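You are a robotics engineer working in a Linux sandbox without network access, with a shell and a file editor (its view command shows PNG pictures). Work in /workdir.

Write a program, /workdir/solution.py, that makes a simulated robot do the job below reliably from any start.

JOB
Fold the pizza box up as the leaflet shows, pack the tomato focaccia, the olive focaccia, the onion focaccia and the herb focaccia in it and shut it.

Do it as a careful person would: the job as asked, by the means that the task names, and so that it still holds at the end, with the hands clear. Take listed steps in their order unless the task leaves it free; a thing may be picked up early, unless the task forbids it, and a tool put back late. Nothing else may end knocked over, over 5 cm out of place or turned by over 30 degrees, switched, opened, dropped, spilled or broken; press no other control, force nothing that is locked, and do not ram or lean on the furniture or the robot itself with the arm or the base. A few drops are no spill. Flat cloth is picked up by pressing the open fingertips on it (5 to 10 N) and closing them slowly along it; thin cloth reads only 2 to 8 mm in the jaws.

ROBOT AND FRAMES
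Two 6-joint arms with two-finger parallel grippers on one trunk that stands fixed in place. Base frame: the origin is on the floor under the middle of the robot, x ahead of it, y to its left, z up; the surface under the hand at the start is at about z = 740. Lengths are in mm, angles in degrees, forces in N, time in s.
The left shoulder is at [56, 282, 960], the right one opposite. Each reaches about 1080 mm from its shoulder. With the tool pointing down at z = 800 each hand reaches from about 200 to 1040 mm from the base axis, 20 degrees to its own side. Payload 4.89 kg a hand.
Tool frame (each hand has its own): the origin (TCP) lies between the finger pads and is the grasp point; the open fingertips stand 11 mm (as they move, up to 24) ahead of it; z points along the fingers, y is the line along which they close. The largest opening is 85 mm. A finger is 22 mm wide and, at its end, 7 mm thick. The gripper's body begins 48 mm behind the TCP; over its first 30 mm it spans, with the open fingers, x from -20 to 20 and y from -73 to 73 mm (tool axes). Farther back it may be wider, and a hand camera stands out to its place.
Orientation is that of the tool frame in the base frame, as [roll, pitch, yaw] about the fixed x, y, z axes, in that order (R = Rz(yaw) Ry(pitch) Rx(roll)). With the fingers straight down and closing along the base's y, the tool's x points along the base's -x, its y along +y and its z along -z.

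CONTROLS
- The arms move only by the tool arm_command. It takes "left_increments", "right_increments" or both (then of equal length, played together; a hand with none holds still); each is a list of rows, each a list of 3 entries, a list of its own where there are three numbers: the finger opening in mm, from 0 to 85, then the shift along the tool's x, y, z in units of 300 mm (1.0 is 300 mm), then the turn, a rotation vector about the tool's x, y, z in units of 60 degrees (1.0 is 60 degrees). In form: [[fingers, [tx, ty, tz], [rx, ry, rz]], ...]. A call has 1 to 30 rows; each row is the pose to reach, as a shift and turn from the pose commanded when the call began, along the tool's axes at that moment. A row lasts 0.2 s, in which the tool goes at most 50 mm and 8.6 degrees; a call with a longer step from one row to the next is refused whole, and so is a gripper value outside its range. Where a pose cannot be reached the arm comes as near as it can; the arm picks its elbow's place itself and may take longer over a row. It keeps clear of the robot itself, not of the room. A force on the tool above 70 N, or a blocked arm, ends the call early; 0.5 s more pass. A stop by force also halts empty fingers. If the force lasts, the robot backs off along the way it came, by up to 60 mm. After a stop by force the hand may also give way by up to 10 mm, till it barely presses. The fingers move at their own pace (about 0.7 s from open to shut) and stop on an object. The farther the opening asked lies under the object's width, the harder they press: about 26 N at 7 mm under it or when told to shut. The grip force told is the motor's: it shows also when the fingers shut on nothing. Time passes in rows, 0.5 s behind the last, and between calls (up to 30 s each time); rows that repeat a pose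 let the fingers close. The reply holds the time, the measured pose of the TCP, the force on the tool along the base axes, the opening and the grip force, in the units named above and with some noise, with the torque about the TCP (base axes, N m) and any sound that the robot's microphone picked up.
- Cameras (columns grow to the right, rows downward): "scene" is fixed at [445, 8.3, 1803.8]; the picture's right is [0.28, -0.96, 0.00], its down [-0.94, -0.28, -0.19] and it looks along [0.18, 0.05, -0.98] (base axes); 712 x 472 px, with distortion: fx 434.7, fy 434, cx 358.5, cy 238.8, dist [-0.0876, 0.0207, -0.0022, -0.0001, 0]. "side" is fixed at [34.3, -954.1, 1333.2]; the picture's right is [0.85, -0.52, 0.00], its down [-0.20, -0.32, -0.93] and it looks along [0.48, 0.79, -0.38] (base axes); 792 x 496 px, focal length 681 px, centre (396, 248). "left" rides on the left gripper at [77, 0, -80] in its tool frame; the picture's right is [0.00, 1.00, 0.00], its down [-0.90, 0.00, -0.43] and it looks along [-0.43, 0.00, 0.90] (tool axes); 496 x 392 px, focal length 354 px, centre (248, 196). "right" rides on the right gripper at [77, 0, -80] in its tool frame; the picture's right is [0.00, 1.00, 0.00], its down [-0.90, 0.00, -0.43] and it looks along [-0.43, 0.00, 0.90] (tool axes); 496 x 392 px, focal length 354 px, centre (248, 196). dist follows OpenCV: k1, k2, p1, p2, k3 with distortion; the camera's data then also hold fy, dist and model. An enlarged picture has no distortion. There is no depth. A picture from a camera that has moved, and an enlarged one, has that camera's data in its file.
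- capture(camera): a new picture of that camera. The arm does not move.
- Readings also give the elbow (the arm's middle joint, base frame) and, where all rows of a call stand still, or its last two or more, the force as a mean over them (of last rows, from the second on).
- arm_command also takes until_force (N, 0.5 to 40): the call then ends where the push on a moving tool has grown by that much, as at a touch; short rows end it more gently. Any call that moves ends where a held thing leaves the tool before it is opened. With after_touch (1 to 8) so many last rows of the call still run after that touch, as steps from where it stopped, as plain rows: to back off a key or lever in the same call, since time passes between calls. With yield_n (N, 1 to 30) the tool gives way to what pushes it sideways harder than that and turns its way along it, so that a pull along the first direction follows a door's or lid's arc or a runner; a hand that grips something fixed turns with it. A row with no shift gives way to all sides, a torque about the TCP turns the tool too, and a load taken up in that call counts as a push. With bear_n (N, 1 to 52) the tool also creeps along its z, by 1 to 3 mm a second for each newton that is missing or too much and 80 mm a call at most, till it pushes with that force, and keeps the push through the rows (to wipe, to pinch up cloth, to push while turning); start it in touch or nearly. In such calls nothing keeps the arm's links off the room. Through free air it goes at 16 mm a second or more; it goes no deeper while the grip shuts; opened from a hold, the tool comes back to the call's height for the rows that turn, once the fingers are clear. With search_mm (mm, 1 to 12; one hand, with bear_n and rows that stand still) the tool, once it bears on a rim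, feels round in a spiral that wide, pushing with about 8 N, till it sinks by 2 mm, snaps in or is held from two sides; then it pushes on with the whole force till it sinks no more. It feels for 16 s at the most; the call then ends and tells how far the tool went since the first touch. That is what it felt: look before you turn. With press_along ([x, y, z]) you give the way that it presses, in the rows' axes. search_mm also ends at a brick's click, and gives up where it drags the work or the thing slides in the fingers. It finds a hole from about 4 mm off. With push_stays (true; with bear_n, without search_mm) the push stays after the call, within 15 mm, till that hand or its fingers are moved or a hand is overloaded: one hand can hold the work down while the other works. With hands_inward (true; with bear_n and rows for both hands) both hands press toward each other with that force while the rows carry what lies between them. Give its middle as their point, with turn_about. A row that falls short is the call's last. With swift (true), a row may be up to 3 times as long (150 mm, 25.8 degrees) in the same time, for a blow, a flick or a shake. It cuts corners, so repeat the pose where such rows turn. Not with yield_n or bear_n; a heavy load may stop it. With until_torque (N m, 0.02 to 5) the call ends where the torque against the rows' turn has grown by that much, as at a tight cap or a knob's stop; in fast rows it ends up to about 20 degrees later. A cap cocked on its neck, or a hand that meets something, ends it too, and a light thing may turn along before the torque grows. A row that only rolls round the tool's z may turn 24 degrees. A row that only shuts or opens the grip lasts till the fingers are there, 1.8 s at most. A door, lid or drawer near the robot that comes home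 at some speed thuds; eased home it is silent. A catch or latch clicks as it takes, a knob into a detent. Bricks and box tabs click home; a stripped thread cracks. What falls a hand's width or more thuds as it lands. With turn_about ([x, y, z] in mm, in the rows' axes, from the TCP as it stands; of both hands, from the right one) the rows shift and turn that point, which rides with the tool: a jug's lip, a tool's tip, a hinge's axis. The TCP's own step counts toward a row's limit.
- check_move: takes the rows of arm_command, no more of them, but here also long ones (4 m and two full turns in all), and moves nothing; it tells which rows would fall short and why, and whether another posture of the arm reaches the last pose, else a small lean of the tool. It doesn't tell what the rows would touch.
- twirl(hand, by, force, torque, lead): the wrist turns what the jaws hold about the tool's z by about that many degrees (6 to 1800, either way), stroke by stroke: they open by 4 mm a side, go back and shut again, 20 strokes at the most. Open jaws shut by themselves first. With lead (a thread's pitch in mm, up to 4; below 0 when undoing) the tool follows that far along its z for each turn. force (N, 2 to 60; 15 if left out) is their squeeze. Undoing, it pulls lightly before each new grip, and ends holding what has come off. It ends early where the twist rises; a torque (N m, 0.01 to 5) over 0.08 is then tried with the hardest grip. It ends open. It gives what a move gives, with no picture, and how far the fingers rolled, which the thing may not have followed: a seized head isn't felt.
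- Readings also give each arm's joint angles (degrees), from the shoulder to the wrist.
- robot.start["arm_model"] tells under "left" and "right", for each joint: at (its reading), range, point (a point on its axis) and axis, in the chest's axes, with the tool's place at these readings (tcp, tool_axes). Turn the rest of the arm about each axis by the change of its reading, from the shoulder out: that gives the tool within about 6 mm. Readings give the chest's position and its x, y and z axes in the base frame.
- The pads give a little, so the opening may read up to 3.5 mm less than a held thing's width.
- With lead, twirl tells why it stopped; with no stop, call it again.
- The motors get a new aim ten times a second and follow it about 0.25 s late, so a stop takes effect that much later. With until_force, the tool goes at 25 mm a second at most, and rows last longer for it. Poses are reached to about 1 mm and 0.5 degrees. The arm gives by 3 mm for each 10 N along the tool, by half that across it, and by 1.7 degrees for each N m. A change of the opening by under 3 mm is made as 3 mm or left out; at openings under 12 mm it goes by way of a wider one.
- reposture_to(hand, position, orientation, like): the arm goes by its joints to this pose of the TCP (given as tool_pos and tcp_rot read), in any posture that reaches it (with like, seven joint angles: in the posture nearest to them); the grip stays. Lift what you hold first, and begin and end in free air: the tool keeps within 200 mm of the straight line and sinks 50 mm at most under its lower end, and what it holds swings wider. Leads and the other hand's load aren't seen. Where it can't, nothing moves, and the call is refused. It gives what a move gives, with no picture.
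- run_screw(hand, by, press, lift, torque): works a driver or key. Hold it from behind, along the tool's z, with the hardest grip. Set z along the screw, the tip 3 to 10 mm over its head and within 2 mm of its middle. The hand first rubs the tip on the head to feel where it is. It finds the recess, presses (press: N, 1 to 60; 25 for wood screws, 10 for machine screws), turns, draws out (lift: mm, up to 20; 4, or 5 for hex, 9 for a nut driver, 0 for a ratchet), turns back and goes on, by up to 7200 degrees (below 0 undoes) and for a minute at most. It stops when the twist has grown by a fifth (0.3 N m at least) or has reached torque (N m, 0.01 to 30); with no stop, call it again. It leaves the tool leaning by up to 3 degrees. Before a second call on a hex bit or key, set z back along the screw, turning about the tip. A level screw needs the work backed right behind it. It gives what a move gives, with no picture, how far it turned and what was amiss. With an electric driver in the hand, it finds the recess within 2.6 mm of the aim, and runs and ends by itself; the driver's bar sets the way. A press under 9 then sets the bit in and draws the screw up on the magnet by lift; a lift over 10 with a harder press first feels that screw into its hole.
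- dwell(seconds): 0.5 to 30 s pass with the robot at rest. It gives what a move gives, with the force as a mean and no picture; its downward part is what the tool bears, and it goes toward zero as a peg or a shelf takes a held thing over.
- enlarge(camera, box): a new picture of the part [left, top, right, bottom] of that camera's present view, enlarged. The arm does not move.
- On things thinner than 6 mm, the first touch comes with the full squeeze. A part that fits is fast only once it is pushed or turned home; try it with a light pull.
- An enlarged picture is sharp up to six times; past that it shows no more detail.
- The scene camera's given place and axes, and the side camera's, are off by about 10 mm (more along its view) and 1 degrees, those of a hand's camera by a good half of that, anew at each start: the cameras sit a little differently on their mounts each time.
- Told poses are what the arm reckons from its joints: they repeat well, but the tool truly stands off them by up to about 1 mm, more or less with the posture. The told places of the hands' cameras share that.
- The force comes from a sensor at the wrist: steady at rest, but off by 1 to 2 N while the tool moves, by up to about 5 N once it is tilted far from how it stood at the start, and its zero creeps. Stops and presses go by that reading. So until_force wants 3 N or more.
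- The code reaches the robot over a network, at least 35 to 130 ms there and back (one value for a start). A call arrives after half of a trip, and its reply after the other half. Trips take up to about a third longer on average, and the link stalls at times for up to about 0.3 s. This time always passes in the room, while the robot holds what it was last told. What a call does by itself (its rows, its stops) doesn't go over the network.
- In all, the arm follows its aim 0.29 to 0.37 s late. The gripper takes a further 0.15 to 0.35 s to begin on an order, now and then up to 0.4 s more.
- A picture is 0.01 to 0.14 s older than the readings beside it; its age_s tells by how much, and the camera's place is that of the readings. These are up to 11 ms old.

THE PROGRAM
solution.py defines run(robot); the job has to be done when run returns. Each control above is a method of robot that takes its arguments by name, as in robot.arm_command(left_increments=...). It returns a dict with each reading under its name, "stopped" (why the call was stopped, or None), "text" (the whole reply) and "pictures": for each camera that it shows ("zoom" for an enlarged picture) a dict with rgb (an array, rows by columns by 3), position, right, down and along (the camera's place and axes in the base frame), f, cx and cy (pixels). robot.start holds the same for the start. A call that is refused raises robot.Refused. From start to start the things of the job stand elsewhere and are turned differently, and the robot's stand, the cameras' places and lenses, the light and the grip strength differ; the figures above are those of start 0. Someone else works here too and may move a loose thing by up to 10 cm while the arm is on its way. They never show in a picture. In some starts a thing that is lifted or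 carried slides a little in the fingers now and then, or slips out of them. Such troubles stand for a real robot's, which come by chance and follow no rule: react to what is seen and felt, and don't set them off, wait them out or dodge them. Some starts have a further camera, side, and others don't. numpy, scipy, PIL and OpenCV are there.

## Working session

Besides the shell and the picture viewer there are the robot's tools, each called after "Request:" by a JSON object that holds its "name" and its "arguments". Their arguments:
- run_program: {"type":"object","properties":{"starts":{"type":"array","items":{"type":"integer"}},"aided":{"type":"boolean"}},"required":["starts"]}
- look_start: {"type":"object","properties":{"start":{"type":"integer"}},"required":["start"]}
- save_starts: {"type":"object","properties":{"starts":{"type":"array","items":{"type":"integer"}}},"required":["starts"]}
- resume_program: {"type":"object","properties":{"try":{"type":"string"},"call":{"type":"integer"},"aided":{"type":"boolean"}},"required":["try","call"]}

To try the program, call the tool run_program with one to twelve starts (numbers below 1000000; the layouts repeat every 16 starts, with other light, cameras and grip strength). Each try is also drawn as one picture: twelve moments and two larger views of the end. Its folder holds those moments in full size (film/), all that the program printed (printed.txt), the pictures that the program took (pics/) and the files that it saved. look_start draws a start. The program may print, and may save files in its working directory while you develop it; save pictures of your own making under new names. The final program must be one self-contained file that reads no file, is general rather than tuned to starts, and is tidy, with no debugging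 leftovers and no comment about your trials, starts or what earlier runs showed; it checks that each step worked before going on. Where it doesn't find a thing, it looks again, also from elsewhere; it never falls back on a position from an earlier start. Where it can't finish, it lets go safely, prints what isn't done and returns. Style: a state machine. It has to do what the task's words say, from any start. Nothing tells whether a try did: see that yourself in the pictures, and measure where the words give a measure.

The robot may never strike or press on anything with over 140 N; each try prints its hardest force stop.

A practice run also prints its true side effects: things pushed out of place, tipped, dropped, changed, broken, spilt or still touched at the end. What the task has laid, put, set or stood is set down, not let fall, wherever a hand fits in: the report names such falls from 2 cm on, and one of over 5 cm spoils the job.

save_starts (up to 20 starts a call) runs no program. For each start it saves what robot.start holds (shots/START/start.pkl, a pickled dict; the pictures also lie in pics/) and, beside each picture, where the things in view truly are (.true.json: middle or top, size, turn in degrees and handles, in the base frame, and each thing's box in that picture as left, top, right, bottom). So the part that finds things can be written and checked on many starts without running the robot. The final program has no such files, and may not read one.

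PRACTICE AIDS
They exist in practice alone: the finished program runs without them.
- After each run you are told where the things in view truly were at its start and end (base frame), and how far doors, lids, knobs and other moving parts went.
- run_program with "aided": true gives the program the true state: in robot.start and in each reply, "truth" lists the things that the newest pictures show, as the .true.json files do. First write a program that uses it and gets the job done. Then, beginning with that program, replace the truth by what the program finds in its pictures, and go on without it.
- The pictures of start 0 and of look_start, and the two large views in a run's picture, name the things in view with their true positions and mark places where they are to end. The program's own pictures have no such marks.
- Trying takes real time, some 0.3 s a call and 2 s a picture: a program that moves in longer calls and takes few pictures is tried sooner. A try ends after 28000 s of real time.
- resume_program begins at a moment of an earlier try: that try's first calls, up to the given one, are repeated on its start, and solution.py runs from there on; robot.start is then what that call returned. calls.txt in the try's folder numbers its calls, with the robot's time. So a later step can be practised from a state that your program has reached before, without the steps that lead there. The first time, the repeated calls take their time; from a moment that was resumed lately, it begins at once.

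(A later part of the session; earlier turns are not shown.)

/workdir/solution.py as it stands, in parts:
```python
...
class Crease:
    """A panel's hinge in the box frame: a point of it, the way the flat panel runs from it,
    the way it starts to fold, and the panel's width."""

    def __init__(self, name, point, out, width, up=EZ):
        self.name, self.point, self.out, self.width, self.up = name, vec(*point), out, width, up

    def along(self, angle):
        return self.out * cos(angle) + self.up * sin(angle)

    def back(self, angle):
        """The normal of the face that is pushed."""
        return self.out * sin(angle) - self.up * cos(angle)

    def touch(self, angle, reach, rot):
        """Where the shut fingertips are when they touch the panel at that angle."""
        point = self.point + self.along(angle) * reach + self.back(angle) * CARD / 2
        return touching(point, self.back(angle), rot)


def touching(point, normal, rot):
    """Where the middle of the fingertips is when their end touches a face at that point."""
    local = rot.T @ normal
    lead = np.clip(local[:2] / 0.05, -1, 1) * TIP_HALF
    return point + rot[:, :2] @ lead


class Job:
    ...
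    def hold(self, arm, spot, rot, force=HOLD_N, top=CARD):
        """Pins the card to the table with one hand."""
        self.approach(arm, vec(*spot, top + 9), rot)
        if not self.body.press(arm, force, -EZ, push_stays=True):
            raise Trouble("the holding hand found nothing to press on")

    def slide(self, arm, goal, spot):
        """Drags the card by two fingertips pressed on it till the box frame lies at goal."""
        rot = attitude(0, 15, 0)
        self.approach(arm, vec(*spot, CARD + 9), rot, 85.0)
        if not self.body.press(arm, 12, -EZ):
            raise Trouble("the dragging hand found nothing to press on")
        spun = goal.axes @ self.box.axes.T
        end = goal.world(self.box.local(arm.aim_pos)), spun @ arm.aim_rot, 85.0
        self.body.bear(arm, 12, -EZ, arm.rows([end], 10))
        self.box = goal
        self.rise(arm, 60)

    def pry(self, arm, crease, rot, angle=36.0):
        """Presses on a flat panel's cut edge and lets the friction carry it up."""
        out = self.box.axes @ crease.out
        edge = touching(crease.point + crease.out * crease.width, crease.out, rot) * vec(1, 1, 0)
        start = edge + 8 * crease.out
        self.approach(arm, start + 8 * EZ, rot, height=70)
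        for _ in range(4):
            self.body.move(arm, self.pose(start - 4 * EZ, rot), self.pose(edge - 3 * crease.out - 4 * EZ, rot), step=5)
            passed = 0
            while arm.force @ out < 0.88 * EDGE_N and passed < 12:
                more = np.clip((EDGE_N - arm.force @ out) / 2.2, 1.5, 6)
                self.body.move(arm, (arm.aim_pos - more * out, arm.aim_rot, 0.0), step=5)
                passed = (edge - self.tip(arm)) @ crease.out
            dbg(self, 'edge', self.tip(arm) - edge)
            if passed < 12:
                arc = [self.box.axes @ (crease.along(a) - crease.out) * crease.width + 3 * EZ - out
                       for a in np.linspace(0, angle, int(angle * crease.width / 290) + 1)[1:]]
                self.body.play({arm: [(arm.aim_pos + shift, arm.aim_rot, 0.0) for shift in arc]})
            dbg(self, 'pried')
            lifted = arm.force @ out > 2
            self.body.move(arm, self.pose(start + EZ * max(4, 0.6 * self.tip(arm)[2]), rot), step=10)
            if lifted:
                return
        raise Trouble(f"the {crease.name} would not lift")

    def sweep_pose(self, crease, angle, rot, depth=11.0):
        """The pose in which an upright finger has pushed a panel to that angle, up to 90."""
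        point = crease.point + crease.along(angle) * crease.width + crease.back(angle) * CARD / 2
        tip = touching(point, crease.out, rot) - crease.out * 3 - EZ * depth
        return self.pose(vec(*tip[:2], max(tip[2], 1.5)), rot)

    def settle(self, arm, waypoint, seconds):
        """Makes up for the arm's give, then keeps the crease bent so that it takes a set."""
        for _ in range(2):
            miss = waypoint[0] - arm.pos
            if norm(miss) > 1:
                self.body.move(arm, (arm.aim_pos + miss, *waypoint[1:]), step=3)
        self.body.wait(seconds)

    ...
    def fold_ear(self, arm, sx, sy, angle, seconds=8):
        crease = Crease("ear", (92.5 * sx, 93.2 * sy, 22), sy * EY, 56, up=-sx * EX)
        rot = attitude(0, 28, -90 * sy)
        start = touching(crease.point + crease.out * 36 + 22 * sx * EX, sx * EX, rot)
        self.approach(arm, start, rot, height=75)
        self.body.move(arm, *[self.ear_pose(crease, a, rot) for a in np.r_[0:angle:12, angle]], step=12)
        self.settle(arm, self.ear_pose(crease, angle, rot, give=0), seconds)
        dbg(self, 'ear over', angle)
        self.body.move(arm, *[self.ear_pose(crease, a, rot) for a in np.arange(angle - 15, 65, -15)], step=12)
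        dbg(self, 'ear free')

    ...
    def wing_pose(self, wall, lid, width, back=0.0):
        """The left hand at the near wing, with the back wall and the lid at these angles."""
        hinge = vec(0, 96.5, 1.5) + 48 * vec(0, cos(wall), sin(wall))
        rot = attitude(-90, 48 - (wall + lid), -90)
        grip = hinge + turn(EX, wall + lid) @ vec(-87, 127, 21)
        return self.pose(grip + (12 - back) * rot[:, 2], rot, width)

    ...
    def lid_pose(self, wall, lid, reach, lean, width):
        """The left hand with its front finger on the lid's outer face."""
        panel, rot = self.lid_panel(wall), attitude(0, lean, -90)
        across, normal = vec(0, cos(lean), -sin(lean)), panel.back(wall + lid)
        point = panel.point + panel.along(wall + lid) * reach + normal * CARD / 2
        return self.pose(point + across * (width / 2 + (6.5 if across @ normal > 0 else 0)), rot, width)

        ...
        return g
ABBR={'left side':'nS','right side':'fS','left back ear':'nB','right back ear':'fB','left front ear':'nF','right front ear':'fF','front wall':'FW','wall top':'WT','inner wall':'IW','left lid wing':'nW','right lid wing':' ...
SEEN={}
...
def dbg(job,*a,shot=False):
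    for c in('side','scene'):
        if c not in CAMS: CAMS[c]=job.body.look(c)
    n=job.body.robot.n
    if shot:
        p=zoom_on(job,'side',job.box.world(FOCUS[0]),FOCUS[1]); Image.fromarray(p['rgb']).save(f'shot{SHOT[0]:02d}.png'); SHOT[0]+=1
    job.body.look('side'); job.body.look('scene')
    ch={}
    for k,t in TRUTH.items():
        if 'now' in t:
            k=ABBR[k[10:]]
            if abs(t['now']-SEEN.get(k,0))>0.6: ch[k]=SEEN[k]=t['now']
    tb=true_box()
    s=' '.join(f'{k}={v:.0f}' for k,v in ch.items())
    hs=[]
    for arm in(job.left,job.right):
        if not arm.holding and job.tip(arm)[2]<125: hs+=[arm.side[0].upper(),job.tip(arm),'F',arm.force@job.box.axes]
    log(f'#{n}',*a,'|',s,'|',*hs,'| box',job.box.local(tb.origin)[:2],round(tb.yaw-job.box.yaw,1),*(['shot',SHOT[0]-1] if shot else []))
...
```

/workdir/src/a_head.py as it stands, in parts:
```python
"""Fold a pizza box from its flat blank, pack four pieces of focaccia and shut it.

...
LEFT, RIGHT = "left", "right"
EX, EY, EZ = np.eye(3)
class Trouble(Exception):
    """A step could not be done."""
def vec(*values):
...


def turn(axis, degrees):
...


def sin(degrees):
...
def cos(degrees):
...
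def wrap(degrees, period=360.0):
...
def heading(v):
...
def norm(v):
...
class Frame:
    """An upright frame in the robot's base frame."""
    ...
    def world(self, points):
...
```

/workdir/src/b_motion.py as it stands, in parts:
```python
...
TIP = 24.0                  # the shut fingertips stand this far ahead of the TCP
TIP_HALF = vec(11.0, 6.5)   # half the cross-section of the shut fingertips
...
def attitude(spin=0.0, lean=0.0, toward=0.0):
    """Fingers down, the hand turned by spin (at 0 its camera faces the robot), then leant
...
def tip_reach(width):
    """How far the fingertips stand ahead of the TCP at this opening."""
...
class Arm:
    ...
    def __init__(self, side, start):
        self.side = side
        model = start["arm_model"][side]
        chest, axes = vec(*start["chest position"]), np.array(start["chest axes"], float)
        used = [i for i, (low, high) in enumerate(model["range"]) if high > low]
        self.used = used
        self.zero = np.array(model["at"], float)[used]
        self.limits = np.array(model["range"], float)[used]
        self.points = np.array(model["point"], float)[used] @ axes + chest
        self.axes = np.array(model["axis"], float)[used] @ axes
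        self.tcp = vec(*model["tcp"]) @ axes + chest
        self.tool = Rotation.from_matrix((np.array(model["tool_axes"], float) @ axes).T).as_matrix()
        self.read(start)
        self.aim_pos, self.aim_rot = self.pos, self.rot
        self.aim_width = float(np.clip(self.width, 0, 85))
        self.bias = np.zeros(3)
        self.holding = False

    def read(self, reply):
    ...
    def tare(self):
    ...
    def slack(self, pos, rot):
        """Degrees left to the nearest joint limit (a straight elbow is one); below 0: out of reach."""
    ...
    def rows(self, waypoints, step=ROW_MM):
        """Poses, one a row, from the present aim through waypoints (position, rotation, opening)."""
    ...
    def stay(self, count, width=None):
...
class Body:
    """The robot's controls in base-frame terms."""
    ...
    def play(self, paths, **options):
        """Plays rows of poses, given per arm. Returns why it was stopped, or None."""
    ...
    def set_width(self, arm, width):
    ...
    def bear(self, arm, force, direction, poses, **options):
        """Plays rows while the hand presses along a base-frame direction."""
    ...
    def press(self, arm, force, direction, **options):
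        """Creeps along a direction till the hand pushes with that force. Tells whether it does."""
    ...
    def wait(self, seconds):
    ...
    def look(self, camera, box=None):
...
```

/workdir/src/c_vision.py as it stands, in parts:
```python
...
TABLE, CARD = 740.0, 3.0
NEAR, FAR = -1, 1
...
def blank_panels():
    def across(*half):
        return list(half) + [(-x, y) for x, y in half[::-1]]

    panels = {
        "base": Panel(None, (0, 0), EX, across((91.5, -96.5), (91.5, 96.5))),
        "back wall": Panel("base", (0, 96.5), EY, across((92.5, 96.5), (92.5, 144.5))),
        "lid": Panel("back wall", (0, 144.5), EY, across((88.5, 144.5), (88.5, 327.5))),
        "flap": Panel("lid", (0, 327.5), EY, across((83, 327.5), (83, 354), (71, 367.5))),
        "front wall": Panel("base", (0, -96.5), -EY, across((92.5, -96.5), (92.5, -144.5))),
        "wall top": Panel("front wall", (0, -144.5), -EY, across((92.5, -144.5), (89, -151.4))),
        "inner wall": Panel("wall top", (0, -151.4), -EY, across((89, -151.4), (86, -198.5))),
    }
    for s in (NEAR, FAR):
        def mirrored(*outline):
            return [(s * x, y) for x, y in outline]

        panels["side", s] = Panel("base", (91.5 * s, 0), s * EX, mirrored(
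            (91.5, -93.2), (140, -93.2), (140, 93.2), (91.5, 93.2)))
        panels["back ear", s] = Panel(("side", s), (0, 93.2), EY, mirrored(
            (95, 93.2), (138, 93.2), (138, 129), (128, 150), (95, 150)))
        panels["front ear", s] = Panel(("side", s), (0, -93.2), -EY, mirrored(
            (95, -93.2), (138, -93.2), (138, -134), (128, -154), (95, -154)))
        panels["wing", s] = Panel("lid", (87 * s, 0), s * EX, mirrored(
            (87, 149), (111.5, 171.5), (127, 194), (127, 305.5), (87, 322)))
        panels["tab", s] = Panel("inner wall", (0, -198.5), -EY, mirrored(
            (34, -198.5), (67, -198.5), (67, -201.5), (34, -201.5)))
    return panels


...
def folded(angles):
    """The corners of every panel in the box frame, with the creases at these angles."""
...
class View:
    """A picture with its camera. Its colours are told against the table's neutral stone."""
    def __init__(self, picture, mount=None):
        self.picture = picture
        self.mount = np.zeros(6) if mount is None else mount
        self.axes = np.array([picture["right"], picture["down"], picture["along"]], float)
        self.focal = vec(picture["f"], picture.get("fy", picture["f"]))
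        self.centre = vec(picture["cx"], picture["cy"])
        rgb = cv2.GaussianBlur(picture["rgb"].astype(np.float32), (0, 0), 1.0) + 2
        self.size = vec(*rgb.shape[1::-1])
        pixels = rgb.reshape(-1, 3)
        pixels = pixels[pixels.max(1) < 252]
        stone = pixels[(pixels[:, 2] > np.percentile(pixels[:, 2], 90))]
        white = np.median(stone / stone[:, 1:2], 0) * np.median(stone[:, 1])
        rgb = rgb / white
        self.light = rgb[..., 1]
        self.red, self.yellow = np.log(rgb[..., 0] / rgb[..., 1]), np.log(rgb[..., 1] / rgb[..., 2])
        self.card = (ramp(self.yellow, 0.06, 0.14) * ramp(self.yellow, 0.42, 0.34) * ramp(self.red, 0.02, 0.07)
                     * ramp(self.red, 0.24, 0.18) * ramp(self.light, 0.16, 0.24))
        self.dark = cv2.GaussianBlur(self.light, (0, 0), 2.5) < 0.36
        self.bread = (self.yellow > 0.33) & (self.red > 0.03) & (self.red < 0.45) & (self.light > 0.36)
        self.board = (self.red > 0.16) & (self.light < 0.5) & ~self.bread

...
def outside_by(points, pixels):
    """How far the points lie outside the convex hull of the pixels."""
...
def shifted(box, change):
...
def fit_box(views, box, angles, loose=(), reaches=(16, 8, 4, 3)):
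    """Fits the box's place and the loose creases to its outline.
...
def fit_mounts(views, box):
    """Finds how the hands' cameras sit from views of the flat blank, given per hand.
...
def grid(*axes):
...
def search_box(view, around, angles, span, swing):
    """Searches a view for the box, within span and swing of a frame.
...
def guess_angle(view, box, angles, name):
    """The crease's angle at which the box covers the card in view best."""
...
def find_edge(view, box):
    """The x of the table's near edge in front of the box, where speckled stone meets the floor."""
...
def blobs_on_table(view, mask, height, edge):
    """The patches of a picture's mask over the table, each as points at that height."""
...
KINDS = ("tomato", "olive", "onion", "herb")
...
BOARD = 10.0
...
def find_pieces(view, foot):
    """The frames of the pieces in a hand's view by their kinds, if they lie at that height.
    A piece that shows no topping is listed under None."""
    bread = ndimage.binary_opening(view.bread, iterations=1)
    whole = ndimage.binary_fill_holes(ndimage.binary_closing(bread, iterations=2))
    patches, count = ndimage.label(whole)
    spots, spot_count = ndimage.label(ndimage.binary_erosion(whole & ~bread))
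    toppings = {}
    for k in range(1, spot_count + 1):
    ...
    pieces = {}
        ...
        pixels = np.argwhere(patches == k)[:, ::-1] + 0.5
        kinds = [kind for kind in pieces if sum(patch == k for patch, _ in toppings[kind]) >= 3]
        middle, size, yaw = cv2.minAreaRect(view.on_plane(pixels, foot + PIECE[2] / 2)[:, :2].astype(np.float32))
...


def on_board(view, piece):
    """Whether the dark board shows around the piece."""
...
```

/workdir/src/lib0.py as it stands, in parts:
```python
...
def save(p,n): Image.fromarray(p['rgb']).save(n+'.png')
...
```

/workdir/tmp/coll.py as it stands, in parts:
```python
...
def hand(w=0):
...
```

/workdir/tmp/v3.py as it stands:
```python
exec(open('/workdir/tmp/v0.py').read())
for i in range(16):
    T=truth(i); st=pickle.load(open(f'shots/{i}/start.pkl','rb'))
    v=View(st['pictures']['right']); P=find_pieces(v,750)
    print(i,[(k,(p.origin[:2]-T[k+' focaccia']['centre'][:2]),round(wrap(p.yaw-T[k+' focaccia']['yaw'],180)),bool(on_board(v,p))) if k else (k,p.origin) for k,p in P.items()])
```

```bash
cd /workdir && python3 - <<'EOF'
p='src/c_vision.py'; s=open(p).read()
s=s.replace("kinds = [kind for kind in pieces if sum(patch == k for patch, _ in toppings[kind]) >= 3]","kinds = [kind for kind, marks in toppings.items() if sum(patch == k for patch, _ in marks) >= 3]")
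s=s.replace("self.bread = (self.yellow > 0.33) & (self.red > 0.03) & (self.red < 0.45) & (self.light > 0.36)","self.bread = (self.yellow > 0.3) & (self.red > 0.03) & (self.yellow - self.red > 0.08) & (self.light > 0.36)")
open(p,'w').write(s)
EOF
python3 tmp/v3.py
cat > src/d_job.py <<'EOF'
# ---------------------------------------------------------------------------- working the card

HOLD_N, EDGE_N = 45.0, 20.0
CLEAR = 130.0               # fingertips at this height pass over the open box
WALL = 51.0                 # the height of the folded walls


class Crease:
    """A panel's hinge in the box frame: a point of it, the way the flat panel runs from it,
    the panel's width, and the way it starts to fold."""

    def __init__(self, point, out, width, up=EZ):
        self.point, self.out, self.width, self.up = vec(*point), out, width, up

    def along(self, angle):
        return self.out * cos(angle) + self.up * sin(angle)

    def back(self, angle):
        """The normal of the face that is pushed."""
        return self.out * sin(angle) - self.up * cos(angle)

    def face(self, angle, reach):
        return self.point + self.along(angle) * reach + self.back(angle) * CARD / 2

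    def touch(self, angle, reach, rot):
        """Where the shut fingertips are when they touch the panel at that angle."""
        return touching(self.face(angle, reach), self.back(angle), rot)


def touching(point, normal, rot):
    """Where the middle of the fingertips is when their end touches a face at that point."""
    lead = np.clip((rot.T @ normal)[:2] / 0.05, -1, 1) * TIP_HALF
    return point + rot[:, :2] @ lead


def lid_crease(wall):
    return Crease(vec(0, 96.5, 1.5) + 48 * vec(0, cos(wall), sin(wall)), EY, 183)


class Hands:
    """The hands' moves on the box, all given in the box frame."""

    def __init__(self, robot):
        self.body = Body(robot)
        self.left, self.right = self.body.left, self.body.right
        self.box = None

    def pose(self, tip, rot, width=0.0):
        """The waypoint for the fingertips at a place and in an attitude."""
        rot = self.box.axes @ rot
        return self.box.world(tip) - tip_reach(width) * rot[:, 2], rot, width

    def tip(self, arm):
        return self.box.local(arm.pos + tip_reach(arm.aim_width) * arm.rot[:, 2])

    def rise(self, arm, height=CLEAR):
        lift = TABLE + height - (arm.pos + tip_reach(arm.aim_width) * arm.rot[:, 2])[2]
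        if lift > 2:
            self.body.move(arm, (arm.aim_pos + lift * EZ, arm.aim_rot, arm.aim_width))

    def travel(self, arm, tip, rot, width=0.0, height=CLEAR):
        """Goes over everything to the place, or above it."""
        self.rise(arm, height)
        self.body.move(arm, self.pose(vec(tip[0], tip[1], max(height, tip[2])), rot, width))

    def approach(self, arm, tip, rot, width=0.0, height=CLEAR):
        """Goes above the place, then down to it, feeling its way at the last."""
        self.travel(arm, tip, rot, width, height)
        if height - tip[2] > 80:
            self.body.move(arm, self.pose(vec(tip[0], tip[1], tip[2] + 60), rot, width))
        self.body.move(arm, self.pose(tip, rot, width), step=15, until_force=7)
        arm.tare()

    def stand_back(self, arm):
        if arm is self.left and self.tip(arm)[1] < 340:
            self.travel(arm, vec(-20, 370, 160), attitude(-45), arm.aim_width)
        if arm is self.right and self.tip(arm)[1] > -170:
            self.travel(arm, vec(-20, -200, 160), attitude(45), arm.aim_width)

    def pin(self, arm, spot, rot, force=HOLD_N, top=CARD):
        """Pins the card to the table with one hand, unless it does so already."""
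        if arm.holding and norm(self.tip(arm)[:2] - spot) < 15:
            return
        self.stand_back(self.left if arm is self.right else self.right)
        self.approach(arm, vec(*spot, top + 9), rot)
        if not self.body.press(arm, force, -EZ, push_stays=True):
            raise Trouble("the holding hand found nothing to press on")

    def pry(self, arm, crease, angle):
        """Presses on a flat panel's cut edge and lets the friction carry it up."""
        rot, out = attitude(), self.box.axes @ crease.out
        edge = touching(crease.point + crease.out * crease.width, crease.out, rot) * vec(1, 1, 0)
        start = edge + 8 * crease.out
        self.approach(arm, start + 8 * EZ, rot, height=75)
        for _ in range(3):
            self.body.move(arm, self.pose(start - 4 * EZ, rot), self.pose(edge - 3 * crease.out - 4 * EZ, rot), step=5)
            passed = 0
            while arm.force @ out < 0.88 * EDGE_N and passed < 12:
                more = np.clip((EDGE_N - arm.force @ out) / 2.2, 1.5, 6)
                self.body.move(arm, (arm.aim_pos - more * out, arm.aim_rot, 0.0), step=5)
                passed = (edge - self.tip(arm)) @ crease.out
            if passed < 12:
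                arc = [self.box.axes @ (crease.along(a) - crease.out) * crease.width + 3 * EZ - out
                       for a in np.linspace(0, angle, int(angle * crease.width / 290) + 1)[1:]]
                self.body.play({arm: [(arm.aim_pos + shift, arm.aim_rot, 0.0) for shift in arc]})
            dbg(self, 'pried', passed)
            if arm.force @ out > 2:
                return start
            self.body.move(arm, self.pose(start + EZ * max(4, 0.6 * self.tip(arm)[2]), rot), step=10)
        raise Trouble("a panel would not lift")

    def sweep_pose(self, crease, angle):
        """The pose in which an upright finger has pushed a panel to that angle, up to 90."""
        tip = touching(crease.face(angle, crease.width), crease.out, attitude()) - crease.out * 3 - EZ * 11
        return self.pose(vec(*tip[:2], max(tip[2], 1.5)), attitude())

    def settle(self, arm, waypoint, seconds=8):
        """Makes up for the arm's give, then keeps the crease bent so that it takes a set."""
        for _ in range(2):
            miss = waypoint[0] - arm.pos
            if norm(miss) > 1:
                self.body.move(arm, (arm.aim_pos + miss, *waypoint[1:]), step=3)
        self.body.wait(seconds)

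    def raise_panel(self, arm, crease, now, angle, aside=0.0):
        """Folds a panel over from where it stands now. A flat one is first pried up; the finger
        then works aside from there along Y, clear of the holding hand."""
        rot = attitude()
        low = touching(crease.point + crease.out * crease.width, crease.out, rot) * vec(1, 1, 0) + 8 * crease.out
        if now < 12:
            self.pry(arm, crease, 36)
            self.body.move(arm, self.pose(low + EZ * max(4, 0.6 * self.tip(arm)[2]), rot), step=10)
        else:
            self.approach(arm, low + aside * EY + 8 * EZ, rot, height=75)
        crease = Crease(crease.point + aside * EY, crease.out, crease.width)
        sweep = [self.sweep_pose(crease, a) for a in range(20, 91, 10)]
        if angle > 125:
            over = self.pose(crease.face(angle, crease.width), rot)
        else:
            over = self.pose(crease.touch(angle, crease.width - 11, rot), rot)
        self.body.move(arm, self.pose(low + aside * EY + 1.5 * EZ, rot), *sweep, over, step=10)
        self.settle(arm, over)
        dbg(self, 'over', angle)
        self.body.move(arm, sweep[-1], sweep[-3] if angle > 125 else sweep[2], step=14)

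    def fold_ear(self, arm, side, end, angle):
        """Pushes an ear round its upright crease; end is 1 at the back and -1 at the front."""
        crease, rot = Crease((92.5 * side, 93.2 * end, 22), end * EY, 56, up=-side * EX), attitude(0, 28, -90 * end)

        def pushed(to, give=0.7):
            return self.pose(touching(crease.face(to, 42) - give * crease.back(to), crease.back(to), rot), rot)

        self.approach(arm, touching(crease.point + crease.out * 36 + 22 * side * EX, side * EX, rot), rot, height=75)
        self.body.move(arm, *[pushed(a) for a in np.r_[0:angle:12, angle]], step=12)
        self.settle(arm, pushed(angle, 0))
        dbg(self, 'ear over', angle)
        self.body.move(arm, *[pushed(a) for a in np.arange(angle - 15, 65, -15)], step=12)

    def lift_front(self):
        """Pries the front's free edge up and curls the front toward the base."""
        arm, rot = self.right, attitude()
        self.pry(arm, Crease((0, -144.5, 1.5), -EY, 54), 55)
        self.body.move(arm, self.pose(vec(0, -160, 58), rot), self.pose(vec(0, -135, 68), rot), step=6)
        dbg(self, 'curled')
        self.body.wait(3)
        self.body.move(arm, self.pose(vec(0, -175, 45), rot), self.pose(vec(0, -215, 30), rot), step=14)

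    def straddle(self, inner, lean, width):
        """The waypoint with the gripping edge of the right hand's inner fingertip at (Y, Z)."""
        middle = vec(0, *inner) - width / 2 * vec(0, cos(lean), sin(lean))
        return self.pose(middle, attitude(0, lean, 90), width)

    def roll_front(self):
        """Rolls the front over the ears with one finger, comes down astride the wall
        and pinches the inner wall's foot over its slots."""
        arm = self.right
        self.approach(arm, vec(0, -225, 22), attitude(), 0.0)
        self.body.move(arm, self.straddle((-210, 26), 25, 40), step=14)
        arc = [(-185, 36), (-165, 50), (-135, 68), (-110, 78), (-95, 81), (-83, 78), (-72, 71), (-65, 62), (-62, 51)]
        self.body.move(arm, *[self.straddle(point, 25, 40) for point in arc], step=8)
        dbg(self, 'rolled')
        down = ((40, 20), (30, 10), (22, 0))
        self.body.move(arm, *[self.straddle((-62.3, z), lean, 36 / cos(lean)) for z, lean in down], step=4)
        dbg(self, 'astride')
        for y, z, width in ((-85, 20, 27), (-85.5, 8, 27), (-90.5, 8, 14), (-93.6, 8, 0)):
            self.body.move(arm, *[self.pose(vec(0, y, z), attitude(), width)] * 2, step=4)
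            dbg(self, 'pinch', arm.width, arm.grip)
        self.body.set_width(arm, 30)
        self.rise(arm, 75)

    def press_wall(self, x):
        """Presses on the front wall's top till its tabs click home."""
        arm, before = self.right, self.body.clicks
        self.approach(arm, vec(x, -93, WALL + 9), attitude(), height=75)
        for force in (24, 35, 46):
            self.body.press(arm, force, -EZ)
            dbg(self, 'pressed', force, self.body.clicks)
            if self.body.clicks > before:
                break
        self.rise(arm, 75)

    def wing_pose(self, wall, lid, width, back=0.0):
        """The left hand at the near wing, with the back wall and the lid at these angles."""
        rot = attitude(-90, 48 - (wall + lid), -90)
        grip = lid_crease(wall).point + turn(EX, wall + lid) @ vec(-87, 127, 21)
        return self.pose(grip + (12 - back) * rot[:, 2], rot, width)

    def raise_back(self, now):
        """Takes the lid by a wing and creases the back wall with it."""
        arm = self.left
        self.rise(arm)
        self.body.move(arm, self.wing_pose(now, 0, 26, 120))
        self.body.move(arm, self.wing_pose(now, 0, 26, 50))
        self.body.move(arm, self.wing_pose(now, 0, 26), step=15, until_force=7)
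        self.body.set_width(arm, 0)
        dbg(self, 'gripped', arm.width, arm.grip)
        if not 1.5 < arm.width < 7:
            raise Trouble("the wing is not in the fingers")
        self.body.move(arm, *[self.wing_pose(a, 0, 0) for a in np.arange(now, 90, 6)], self.wing_pose(92, 2, 0), step=20)
        self.body.wait(8)
        dbg(self, 'held')
        self.body.move(arm, *[self.wing_pose(a, 0, 0) for a in range(84, 53, -6)], step=20)
        self.body.set_width(arm, 26)
        self.body.move(arm, self.wing_pose(54, 0, 26, 90), step=25)

    def lid_pose(self, wall, lid, reach, lean, width):
        """The left hand with its front finger on the lid's outer face."""
        panel, across = lid_crease(wall), vec(0, cos(lean), -sin(lean))
        offset = width / 2 + (6.5 if across @ panel.back(wall + lid) > 0 else 0)
        return self.pose(panel.face(wall + lid, reach) + across * offset, attitude(0, lean, -90), width)

    def flap_pose(self, lid, flap, reach):
        """The right hand's fingertips on the flap's outer face."""
        panel, rot = lid_crease(90), attitude(0, 30, 90)
        crease = Crease(panel.point + panel.along(90 + lid) * panel.width, EY, 40)
        return self.pose(crease.touch(90 + lid + flap, reach, rot), rot)

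    def lower_lid(self, now):
        """Pushes the lid over from behind while the right hand holds the front wall. The rear
        finger then backs the lid, as the right hand tucks the flap in, and the front one presses it home."""
        left, right, move = self.left, self.right, self.body.move
        under = min(22, now - 12)
        move(left, self.lid_pose(50, 0, 300, 68, 0), *[self.lid_pose(under, 0, r, 68, 0) for r in (270, 215, 165)])
        up = [(40, 0, 160, 66), (58, 4, 140, 63), (75, 8, 120, 59), (90, 12, 100, 55)]
        move(left, *[self.lid_pose(*step, 0) for step in up], step=15)
        move(left, self.lid_pose(90, 24, 125, 52, 85))
        move(left, *[self.lid_pose(90, *step, 85) for step in [(34, 110, 46), (44, 96, 40), (52, 86, 35)]], step=12)
        dbg(self, 'half')
        self.rise(right, 64)
        move(right, self.pose(vec(0, -150, 80), attitude(0, 30, 90)), step=25)
        move(left, *[self.lid_pose(90, *step, 85) for step in [(62, 76, 29), (70, 73, 25), (74, 78, 25)]], step=6)
        dbg(self, 'low')
        move(right, *[self.flap_pose(74, a, 30) for a in (35, 50, 65, 80, 95, 111)], step=8)
        dbg(self, 'tucked', shot=True)
        steps = [(76, 29, 77.3), (78, 26, 76.7), (80, 22, 76.2), (81, 20, 76)]
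        self.body.play({left: [self.lid_pose(90, a, reach, 25, 85) for a, _, reach in steps],
                        right: [self.flap_pose(a, 111, reach) for a, reach, _ in steps]})
        dbg(self, 'entered', shot=True)
        move(right, *[self.pose(tip, attitude(0, 30, 90)) for tip in (vec(0, -105, 66), vec(0, -160, 110))], step=15)
        move(left, *[self.lid_pose(90, a, 75, 25, 85) for a in (86, 90, 92)], step=4)
        self.body.wait(8)
        dbg(self, 'down', shot=True)
        move(left, *[(left.aim_pos + shift, left.aim_rot, 85) for shift in (vec(0, 4, 10), vec(0, 20, 120))], step=10)


# ---------------------------------------------------------------------------- the job

SIDES, WINGS = [("side", NEAR), ("side", FAR)], [("wing", NEAR), ("wing", FAR)]
BACK_EARS, FRONT_EARS = [("back ear", FAR), ("back ear", NEAR)], [("front ear", NEAR), ("front ear", FAR)]
FRONT = ["front wall", "wall top", "inner wall"]
SLOTS = dict(zip(KINDS, [(39, 38), (-39, 38), (39, -28), (-39, -28)]))
GRIP, GAPE = 43.0, 62.0     # the openings that hold a piece and that pass over it
WORK_Y = 90.0               # both hands reach all of the box best with its base here


class Job(Hands):
    """The states of the job. Each looks, does one thing if it is still to be done,
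    and returns the state that comes next."""

    def __init__(self, robot):
        super().__init__(robot)
        self.angles, self.mounts = {}, {}
        self.scene_error = np.zeros(3)
        self.edge, self.things = None, None
        self.pieces, self.packed, self.carried = {}, [], None

    # ------------------------------------------------------------------------ looking

    def view(self, arm):
        self.body.play({arm: arm.stay(1)})
        return View(self.body.look(arm.side), self.mounts.get(arm.side))

    def scene(self):
        view = View(self.body.look("scene"))
        view.mount = np.r_[view.axes @ self.scene_error, 0, 0, 0]
        return view

    def park(self, arm):
        """Takes a hand out of the scene camera's way."""
        self.rise(arm, 230)
        self.body.move(arm, (vec(400, 470 if arm is self.left else -470, 1010), attitude(), arm.aim_width))

    def see(self, arm, y, loose=(), height=166):
        """Measures the box's place and the loose creases with a hand above that Y."""
        rot = attitude(-90 if arm is self.left else 90)
        for attempt in range(4):
            self.travel(arm, vec(0, y, height + 40 * (attempt // 2)), rot, 85.0, min(height, CLEAR))
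            view = self.view(arm)
            box, angles = self.box, dict(self.angles)
            if attempt:
                box = search_box(view if attempt < 3 else self.scene(), box, angles, 120, 30)[0]
            for name in loose:
                angles[name] = guess_angle(view, box, angles, name)
            box, angles, count, share = fit_box([view], box, angles, loose)
            dbg_see(self, view, box, angles, loose, count, share)
            if count > 50 and share > 0.5:
                moved = norm(box.origin - self.box.origin)
                self.box, self.angles = box, angles
                if moved < 25:
                    return view
        raise Trouble("the box does not look as it should")

    def look_round(self):
        """Notes where the board and the food lie."""
        view = self.scene()
        blobs = blobs_on_table(view, view.bread | view.board, TABLE + BOARD, self.edge)
        points = np.vstack([np.zeros((0, 3))] + [blob[::3] for blob in blobs if len(blob) > 60])
        self.things = points[self.gaps(self.box, points) > 0]

    def gaps(self, box, points):
        """How far points lie from the ground that the box covers in that place."""
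        local = box.local(points)[:, :2]
        return np.min([outside_by(local, corners[:, :2]) for corners in folded(self.angles)], 0)

    # ------------------------------------------------------------------------ getting ready

    def survey(self):
        for arm in (self.left, self.right):
            self.park(arm)
        view = self.scene()
        self.box, score, _ = search_box(view, Frame((750, 130, TABLE), 0), {}, 340, 40)
        self.box = fit_box([view], self.box, {}, reaches=(4, 2))[0]
        self.edge = find_edge(view, self.box)
        if score < 0.6 or self.edge is None:
            raise Trouble("the flat box and the table's edge are not to be seen")
        return self.calibrate

    def calibrate(self):
        """Finds how the hands' cameras sit, from three views of the blank each."""
        stand, views = Frame((min(self.box.origin[0], 700), self.box.origin[1], TABLE), 0), {}
        places = {self.right: [((-70, -20, 270), 0), ((0, -130, 240), 90), ((0, -50, 170), 90)],
                  self.left: [((-70, 120, 270), 0), ((0, 230, 240), -90), ((0, 90, 170), -90)]}
        for arm in places:
            for place, spin in places[arm]:
                self.body.move(arm, (stand.world(place), attitude(spin), 85.0))
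                views.setdefault(arm.side, []).append(self.view(arm))
            if arm is self.right:
                self.park(arm)
        start = search_box(views[LEFT][0], self.box, {}, 60, 5)[0]
        mounts, box, share = fit_mounts(views, start)
        dbg_cal(self, views, mounts, box, share)
        if share < 0.6:
            return self.survey
        view = self.scene()
        error = box.origin - fit_box([view], search_box(view, box, {}, 60, 5)[0], {}, reaches=(4, 2))[0].origin
        self.mounts, self.box = mounts, box
        self.scene_error, self.edge = self.scene_error + error, self.edge + error[0]
        return self.place_blank

    def work_place(self, room):
        """The best place for the box: near the table's edge, with that room at its front."""
        least = min(15.0, self.gaps(self.box, self.things).min(initial=1e3) - 2)
        for y in np.arange(WORK_Y, WORK_Y + 300, 10):
            goal = Frame((self.edge + 110, y, TABLE), 0)
            way = [shifted(self.box, f * np.r_[(goal.origin - self.box.origin)[:2], -self.box.yaw])
                   for f in np.linspace(0.1, 1, 10)]
            x, ahead = np.abs(goal.local(self.things)[:, :2]).T
            if not np.any((x < 70) & (ahead < room)) and all(np.all(self.gaps(box, self.things) > least) for box in way):
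                return goal
        raise Trouble("there is no room for the box")

    def slide_to(self, goal, y):
        """Drags the box to the goal by two fingertips pressed on it at that Y.
        Tells whether it was there already."""
        off = goal.origin - self.box.origin
        dbg(self, 'goal', goal.origin, off, self.box.yaw)
        if -12 < off[0] < 7 and -15 < off[1] < 10 and abs(self.box.yaw) < 3:
            return True
        arm = self.left
        self.approach(arm, vec(0, y, CARD + 9), attitude(0, 15, 0), 85.0)
        found, score, score_here = search_box(self.scene(), self.box, self.angles, 120, 20)
        if score > score_here + 0.12 and norm(found.origin - self.box.origin) > 15:
            self.box = found
            return False
        if not self.body.press(arm, 12, -EZ):
            raise Trouble("the dragging hand found nothing to press on")
        end = goal.world(self.box.local(arm.aim_pos)), goal.axes @ self.box.axes.T @ arm.aim_rot, 85.0
        self.body.bear(arm, 12, -EZ, arm.rows([end], 10))
        self.box = goal
        return False

    def place_blank(self):
        self.see(self.left, 93)
        self.look_round()
        return self.fold_sides if self.slide_to(self.work_place(265), 80) else self.place_blank

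    # ------------------------------------------------------------------------ folding

    def fold_sides(self):
        self.pin(self.right, (0, -10), attitude(0, 35, 90))
        self.see(self.left, 93, SIDES)
        for name in SIDES:
            if self.angles[name] < 70:
                crease = Crease((91.5 * name[1], -10, 1.5), name[1] * EX, 48.5)
                self.raise_panel(self.left, crease, self.angles[name], 141, 35)
                self.angles[name] = 80
                return self.fold_sides
        return self.fold_back_ears

    def fold_back_ears(self):
        self.pin(self.right, (0, -10), attitude(0, 35, 90))
        self.see(self.left, 93, SIDES + BACK_EARS)
        for name in BACK_EARS:
            if self.angles[name] < 70:
                self.fold_ear(self.left, name[1], 1, 152)
                self.angles[name] = 87
                return self.fold_back_ears
        return self.fold_front_ears

    def fold_front_ears(self):
        self.pin(self.left, (0, 30), attitude(0, 35, -90))
        self.see(self.right, -93, SIDES + FRONT_EARS)
        for name in FRONT_EARS:
            if self.angles[name] < 70:
                self.fold_ear(self.right, name[1], -1, 146)
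                self.angles[name] = 85
                return self.fold_front_ears
        return self.fold_front

    def fold_front(self):
        self.pin(self.left, (0, 30), attitude(0, 35, -90))
        self.lift_front()
        self.angles.update({"front wall": 20, "wall top": 25, "inner wall": 10})
        self.see(self.right, -138, FRONT)
        self.roll_front()
        self.angles.update({name: 90 for name in FRONT + SIDES + FRONT_EARS})
        self.see(self.right, -93, ["front wall"])
        for x in (0, 50, -50):
            if self.body.clicks < 2:
                self.press_wall(x)
        return self.shift_box

    def shift_box(self):
        self.stand_back(self.right)
        self.see(self.left, 93)
        self.look_round()
        return self.fold_lid_edges if self.slide_to(self.work_place(135), 150) else self.shift_box

    def fold_lid_edges(self):
        self.pin(self.right, (0, 205), attitude(-8, 40, 82))
        self.see(self.left, 330, WINGS + ["flap"])
        for name in WINGS:
            if self.angles[name] < 84:
                crease = Crease((87 * name[1], 212, 1.5), name[1] * EX, 40)
                self.raise_panel(self.left, crease, self.angles[name], 156, 55)
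                self.angles[name] = 92
                return self.fold_lid_edges
        if self.angles["flap"] < 48:
            self.raise_panel(self.left, Crease((0, 327.5, 1.5), EY, 40), self.angles["flap"], 98)
            self.angles["flap"] = 62
            return self.fold_lid_edges
        return self.fold_back

    def fold_back(self):
        self.pin(self.right, (45, 36), attitude(0, 35, 90))
        self.see(self.left, 340, ["back wall"], 260)
        if self.angles["back wall"] > 24:
            return self.find_piece
        self.raise_back(self.angles["back wall"])
        self.angles["back wall"] = 35
        return self.fold_back

    # ------------------------------------------------------------------------ packing

    def grasp_attitude(self, piece):
        """The most upright attitude, with the jaws across the piece, in which the right hand reaches it."""
        out = heading(piece.origin - self.right.points[0])
        leans = grid(np.arange(-25, 26, 5), np.arange(-20, 21, 5))
        options = []
        for yaw in out + wrap(piece.yaw - out, 180) + vec(0, 180, -180):
            if abs(yaw - out) < 125:
                options += [(abs(along) + 3 * abs(across) + abs(yaw - out) / 30, yaw, along, across) for along, across in leans]
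        for _, yaw, along, across in sorted(options):
            rot = turn(EZ, yaw) @ attitude(0, np.hypot(along, across), heading((along, across)))
            if all(self.right.slack(piece.origin + z * EZ - TIP * rot[:, 2], rot) > 2 for z in (0, 80)):
                return rot, yaw, along
        raise Trouble("a piece lies out of reach")

    def hover(self, piece):
        """Looks at a piece from close above, and notes all the pieces in view."""
        rot = self.grasp_attitude(piece)[0]
        self.rise(self.right, 100)
        self.body.move(self.right, (piece.origin + 100 * EZ - tip_reach(GAPE) * rot[:, 2], rot, GAPE))
        view = self.view(self.right)
        seen = find_pieces(view, TABLE + BOARD)
        for kind, found in find_pieces(view, TABLE).items():
            if kind in seen and not on_board(view, seen[kind]):
                seen[kind] = found
        dbg_pieces(self, view, seen)
        self.pieces.update(seen)
        return seen

    def wanted(self):
        return next(kind for kind in KINDS if kind not in self.packed)

    def find_piece(self):
        kind = self.wanted()
        self.rise(self.right)
        if kind in self.pieces and kind in self.hover(self.pieces.pop(kind)):
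            return self.pick_piece
        self.park(self.right)
        view = self.scene()
        blobs = [blob for blob in blobs_on_table(view, view.bread, TABLE + 25, self.edge) if len(blob) > 60]
        for blob in sorted(blobs, key=lambda blob: blob[:, 0].mean()):
            if self.gaps(self.box, blob).mean() > 0:
                if kind in self.hover(Frame((*blob.mean(0)[:2], TABLE + BOARD), 0)):
                    return self.pick_piece
        raise Trouble(f"the {kind} focaccia is not to be seen")

    def pick_piece(self):
        arm, kind = self.right, self.wanted()
        before = self.pieces[kind]
        piece = self.hover(before).get(kind)
        if piece is None:
            return self.find_piece
        if norm(piece.origin - before.origin) > 12 or abs(wrap(piece.yaw - before.yaw, 180)) > 12:
            return self.pick_piece
        rot, yaw, along = self.grasp_attitude(piece)
        low = piece.origin + (4 + 31 * abs(rot[2, 1]) + 11 * abs(rot[2, 0])) * EZ - tip_reach(GAPE) * rot[:, 2]
        self.body.move(arm, (low + 40 * EZ, rot, GAPE))
        self.body.move(arm, (low, rot, GAPE), step=10, until_force=4)
        self.body.play({arm: arm.stay(3, 52) + arm.stay(3, GRIP)})
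        dbg(self, 'gripped', arm.width, arm.grip)
        self.carried = Frame(piece.origin - low, yaw), along
        self.body.move(arm, (low + 15 * EZ, rot, GRIP), (low + 65 * EZ, rot, GRIP), step=15)
        return self.put_piece

    def put_piece(self):
        arm, kind = self.right, self.wanted()
        held, along = self.carried
        rot = attitude(0, along, 0)
        over = self.pose(vec(*SLOTS[kind], 80), rot, GRIP)
        self.body.move(arm, over, step=30)
        view = self.view(arm)
        foot = arm.pos[2] + held.origin[2]
        seen = find_pieces(view, foot)
        dbg_pieces(self, view, seen)
        piece = seen[kind]
        off = self.box.world(vec(*SLOTS[kind], CARD)) - piece.origin
        self.body.move(arm, (arm.aim_pos + off * vec(1, 1, 0), *over[1:]))
        self.body.move(arm, (arm.aim_pos + off[2] * EZ, *over[1:]), step=10, until_force=4)
        dbg(self, 'set', arm.width, arm.grip)
        self.body.play({arm: arm.stay(4, 55)})
        self.rise(arm, 80)
        self.carried = None
        view = self.see(arm, -93)
        dbg_pieces(self, view, find_pieces(view, TABLE + CARD))
        self.packed.append(kind)
        return self.find_piece if len(self.packed) < 4 else self.shut

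    # ------------------------------------------------------------------------ shutting

    def shut(self):
        self.pin(self.right, (0, -88), attitude(0, 40, 90), 20, WALL + 4)
        self.lower_lid(self.angles["back wall"])
        self.angles.update({"back wall": 90, "lid": 90, "flap": 90})
        self.stand_back(self.left)
        self.body.wait(10)
        dbg_end(self)
        return None
EOF
cat > src/e_run.py <<'EOF'


def run(robot):
    job = Job(robot)
    state = job.survey
    while state:
        state = state()
EOF
cat > src/dev.py <<'EOF'
from PIL import Image
import pickle,traceback,time
np.set_printoptions(precision=1,suppress=True,linewidth=200)
LOG=open('log.txt','w')
def log(*a): print(*a,file=LOG,flush=True)
TRUTH={}
SHOT=[0]; PK=[0]
VERBOSE=[True]
class Spy:
    def __init__(s,r): s.r=r; s.start=r.start; s.n=0; s.Refused=r.Refused; s.t=0; s.aided='truth' in r.start; s.take(r.start)
    def take(s,r):
        for t in r.get('truth',[]) or []: TRUTH[t['name']]=t
        s.t=r.get('t',s.t)
        if r.get('heard'): log('   HEARD',r['heard'])
        for l in r.get('text','').split('\n'):
            if 'short' in l: log('   TEXT',l[:160])
        if r.get('stopped'): log('   STOP',r['stopped'][:110])
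    def __getattr__(s,n):
        f=getattr(s.r,n)
        def g(*a,**k):
            r=f(*a,**k); s.n+=1; s.take(r); return r
        return g
ABBR={'left side':'nS','right side':'fS','left back ear':'nB','right back ear':'fB','left front ear':'nF','right front ear':'fF','front wall':'FW','wall top':'WT','inner wall':'IW','left lid wing':'nW','right lid wing':'fW','lid flap':'FL','back wall':'BW','lid':'LID'}
MINE={('side',-1):'nS',('side',1):'fS',('back ear',-1):'nB',('back ear',1):'fB',('front ear',-1):'nF',('front ear',1):'fF','front wall':'FW','wall top':'WT','inner wall':'IW',('wing',-1):'nW',('wing',1):'fW','flap':'FL','back wall':'BW','lid':'LID'}
SEEN={}
def true_box():
    b=TRUTH['pizza box']; c=np.array(b['centre'])
    return Frame((c[0],c[1],740),b['yaw'])
def true_angles(): return {ABBR[k[10:]]:t['now'] for k,t in TRUTH.items() if 'now' in t}
def changes():
    ch={k:v for k,v in true_angles().items() if abs(v-SEEN.get(k,0))>1.5}; SEEN.update(ch)
    return ' '.join(f'{k}={v:.0f}' for k,v in ch.items())
CAMS={}
FOCUS=[vec(0,-60,40),110]
def zoom_on(job,cam,centre,half):
    if cam not in CAMS: CAMS[cam]=job.body.look(cam)
    p=CAMS[cam]
    d=centre-np.array(p['position']); z=d@p['along']
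    u=p['cx']+p['f']*(d@p['right'])/z; v=p['cy']+p['f']*(d@p['down'])/z; r=half*p['f']/z
    H,W=p['rgb'].shape[:2]
    return job.body.look(cam,[max(0,u-r*1.5),max(0,v-r),min(W,u+r*1.5),min(H,v+r)])
def dbg(job,*a,shot=False):
    R=job.body.robot; n=R.n
    if shot and VERBOSE[0]:
        p=zoom_on(job,'side',job.box.world(FOCUS[0]),FOCUS[1]); Image.fromarray(p['rgb']).save(f'shot{SHOT[0]:02d}.png'); SHOT[0]+=1
    if R.aided and VERBOSE[0]: job.body.look('side')
    hs=[]
    for arm in(job.left,job.right):
        if not arm.holding and job.tip(arm)[2]<125: hs+=[arm.side[0].upper(),job.tip(arm),'F',arm.force@job.box.axes]
    log(f' #{n}',*[round(x,1) if isinstance(x,float) else x for x in a],'|',changes(),'|',*hs)
def dump(tag,**k):
    pickle.dump(dict(truth=dict(TRUTH),**k),open(f'{PK[0]:02d}_{tag}.pkl','wb')); PK[0]+=1; return PK[0]-1
def dbg_see(job,view,box,angles,loose,count,share):
    R=job.body.robot; n=R.n
    k=dump('see',pic=view.picture,mount=view.mount,box=(job.box.origin,job.box.yaw),angles=job.angles,loose=loose)
    e=[]
    if R.aided:
        tb=true_box(); e=['err',(box.origin-tb.origin)[:2],round(box.yaw-tb.yaw,1)]
    T=true_angles()
    log(f' #{n} see{k}',count,round(share,2),'moved',job.box.local(box.origin)[:2],round(box.yaw-job.box.yaw,1),*e,*[f'{MINE[x]}={angles[x]:.0f}'+(f'({T.get(MINE[x],0):.0f})' if R.aided else '') for x in loose],'|',changes())
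def dbg_cal(job,views,mounts,box,share):
    dump('cal',pics={s:[v.picture for v in views[s]] for s in views},box=(job.box.origin,job.box.yaw))
    log(' cal',mounts,box.origin,round(box.yaw,1),round(share,2),*([TRUTH['pizza box']['centre'],TRUTH['pizza box']['yaw']] if job.body.robot.aided else []))
def dbg_pieces(job,view,seen):
    k=dump('pcs',pic=view.picture,mount=view.mount); o=[]
    for n,p in seen.items():
        t=TRUTH.get(f'{n} focaccia')
        o+=[n,p.origin,round(p.yaw)]+(['err',p.origin+[0,0,10.5]-t['centre'],round(wrap(p.yaw-t['yaw'],180)),'tilt',t['tilt'],';'] if t else [])
    log(f' #{job.body.robot.n} pcs{k}',*o)
def dbg_end(job):
    for tip,rot in((vec(0,-93,166),attitude(90)),(vec(-230,0,60),attitude(0,35,0)),(vec(0,-230,60),attitude(90,35,90))):
        job.travel(job.right,tip,rot,85.0); job.body.move(job.right,job.pose(tip,rot,85.0)); v=job.view(job.right)
        dump('end',pic=v.picture,mount=v.mount,box=(job.box.origin,job.box.yaw),angles=job.angles)
    dbg(job,'end',shot=True); job.rise(job.right,200)
def snapshot(job,state):
    d={k:v for k,v in job.__dict__.items() if k not in('body','left','right')}
    def pack(v):
        if isinstance(v,Frame): return ('F',v.origin,v.yaw)
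        if isinstance(v,dict): return {k:pack(x) for k,x in v.items()}
        if isinstance(v,tuple): return tuple(map(pack,v))
        return v
    n=job.body.robot.n+OFFSET[0]
    pickle.dump((state.__name__,pack(d),job.body.clicks,[(a.aim_width,a.holding) for a in(job.left,job.right)]),open(f'state{n:04d}.pk','wb'))
    log(f'== {state.__name__} @{n} t={job.body.robot.t:.0f}')
OFFSET=[0]
def restore(job,blob):
    name,d,job.body.clicks,arms=pickle.loads(blob)
    def un(v):
        if isinstance(v,tuple) and len(v)==3 and isinstance(v[0],str) and v[0]=='F': return Frame(v[1],v[2])
        if isinstance(v,dict): return {k:un(x) for k,x in v.items()}
        if isinstance(v,tuple): return tuple(map(un,v))
        return v
    job.__dict__.update(un(d))
    for a,(w,h) in zip((job.left,job.right),arms): a.aim_width,a.holding=w,h
    return getattr(job,name)
RESUME=None; STOP_AT=None
EOF
cat > src/x.py <<'EOF'
def run(robot):
    job=Job(Spy(robot)); state=job.survey
    if RESUME: OFFSET[0]=RESUME[0]; state=restore(job,RESUME[1])
    from collections import Counter; visits=Counter()
    try:
        while state and state.__name__!=STOP_AT:
            snapshot(job,state); visits[state.__name__]+=1
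            if visits[state.__name__]>9: break
            state=state()
    except Exception: log(traceback.format_exc()[-700:])
EOF
cat > build.sh <<'EOF'
#!/bin/bash
# ./build.sh [run call] [stop state]  -> dev solution.py
cd /workdir; cat src/a_head.py src/b_motion.py src/c_vision.py src/d_job.py src/dev.py src/x.py > solution.py
if [ -n "$1" ] && [ "$1" != - ]; then python3 -c "
import glob,sys
b=open(glob.glob('runs/$1*/state%04d.pk'%$2)[0],'rb').read(); print('RESUME=(%d,%r)'%($2,b))" >> solution.py; fi
[ -n "$3" ] && echo "STOP_AT='$3'" >> solution.py
[ -n "$QUIET" ] && echo "VERBOSE[0]=False" >> solution.py
python3 -m py_compile solution.py
EOF
./build.sh
```

```text
0 [('herb', array([-2.6,  9.3]), 1, True), ('olive', array([ 0.7, 11.3]), 1, True), ('tomato', array([ 0.6, 11.9]), 1, True), (None, array([ 665.7, -214.6,  750. ]))]
1 [('herb', array([-5.8, -3.4]), 0, True), (None, array([ 868.6, -278.8,  750. ]))]
2 [('tomato', array([12.8,  7.8]), 0, True), ('olive', array([15. ,  8.1]), 0, True)]
3 [('tomato', array([14.8, -0.8]), 0, True), (None, array([1004.2, -224. ,  750. ]))]
4 [(None, array([ 898.3, -148.4,  750. ]))]
5 [('tomato', array([12.5,  7.3]), 1, True)]
6 []
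7 [('tomato', array([6.6, 6. ]), -1, True), ('herb', array([8.7, 6.9]), -2, True), (None, array([ 926.5, -350.1,  750. ]))]
8 [('tomato', array([ 24.8, -11.8]), -1, True), (None, array([ 927.8, -420.1,  750. ]))]
9 [('herb', array([ 5.1, 18.9]), 0, True), ('tomato', array([10.6, 11.9]), 0, True), (None, array([ 799.6, -276. ,  750. ]))]
10 []
11 [('herb', array([9.1, 4. ]), 1, True), (None, array([ 885.5, -243.6,  750. ]))]
12 [('tomato', array([ 6. , -5.6]), -1, True), ('olive', array([ 8.9, -4. ]), -1, True)]
13 [('tomato', array([9.1, 0.5]), -1, True), (None, array([ 919.9, -196.1,  750. ]))]
14 [('tomato', array([0.1, 3.2]), 0, True), (None, array([ 844. , -205.7,  750. ]))]
15 [(None, array([ 946.6, -405.9,  750. ]))]
```

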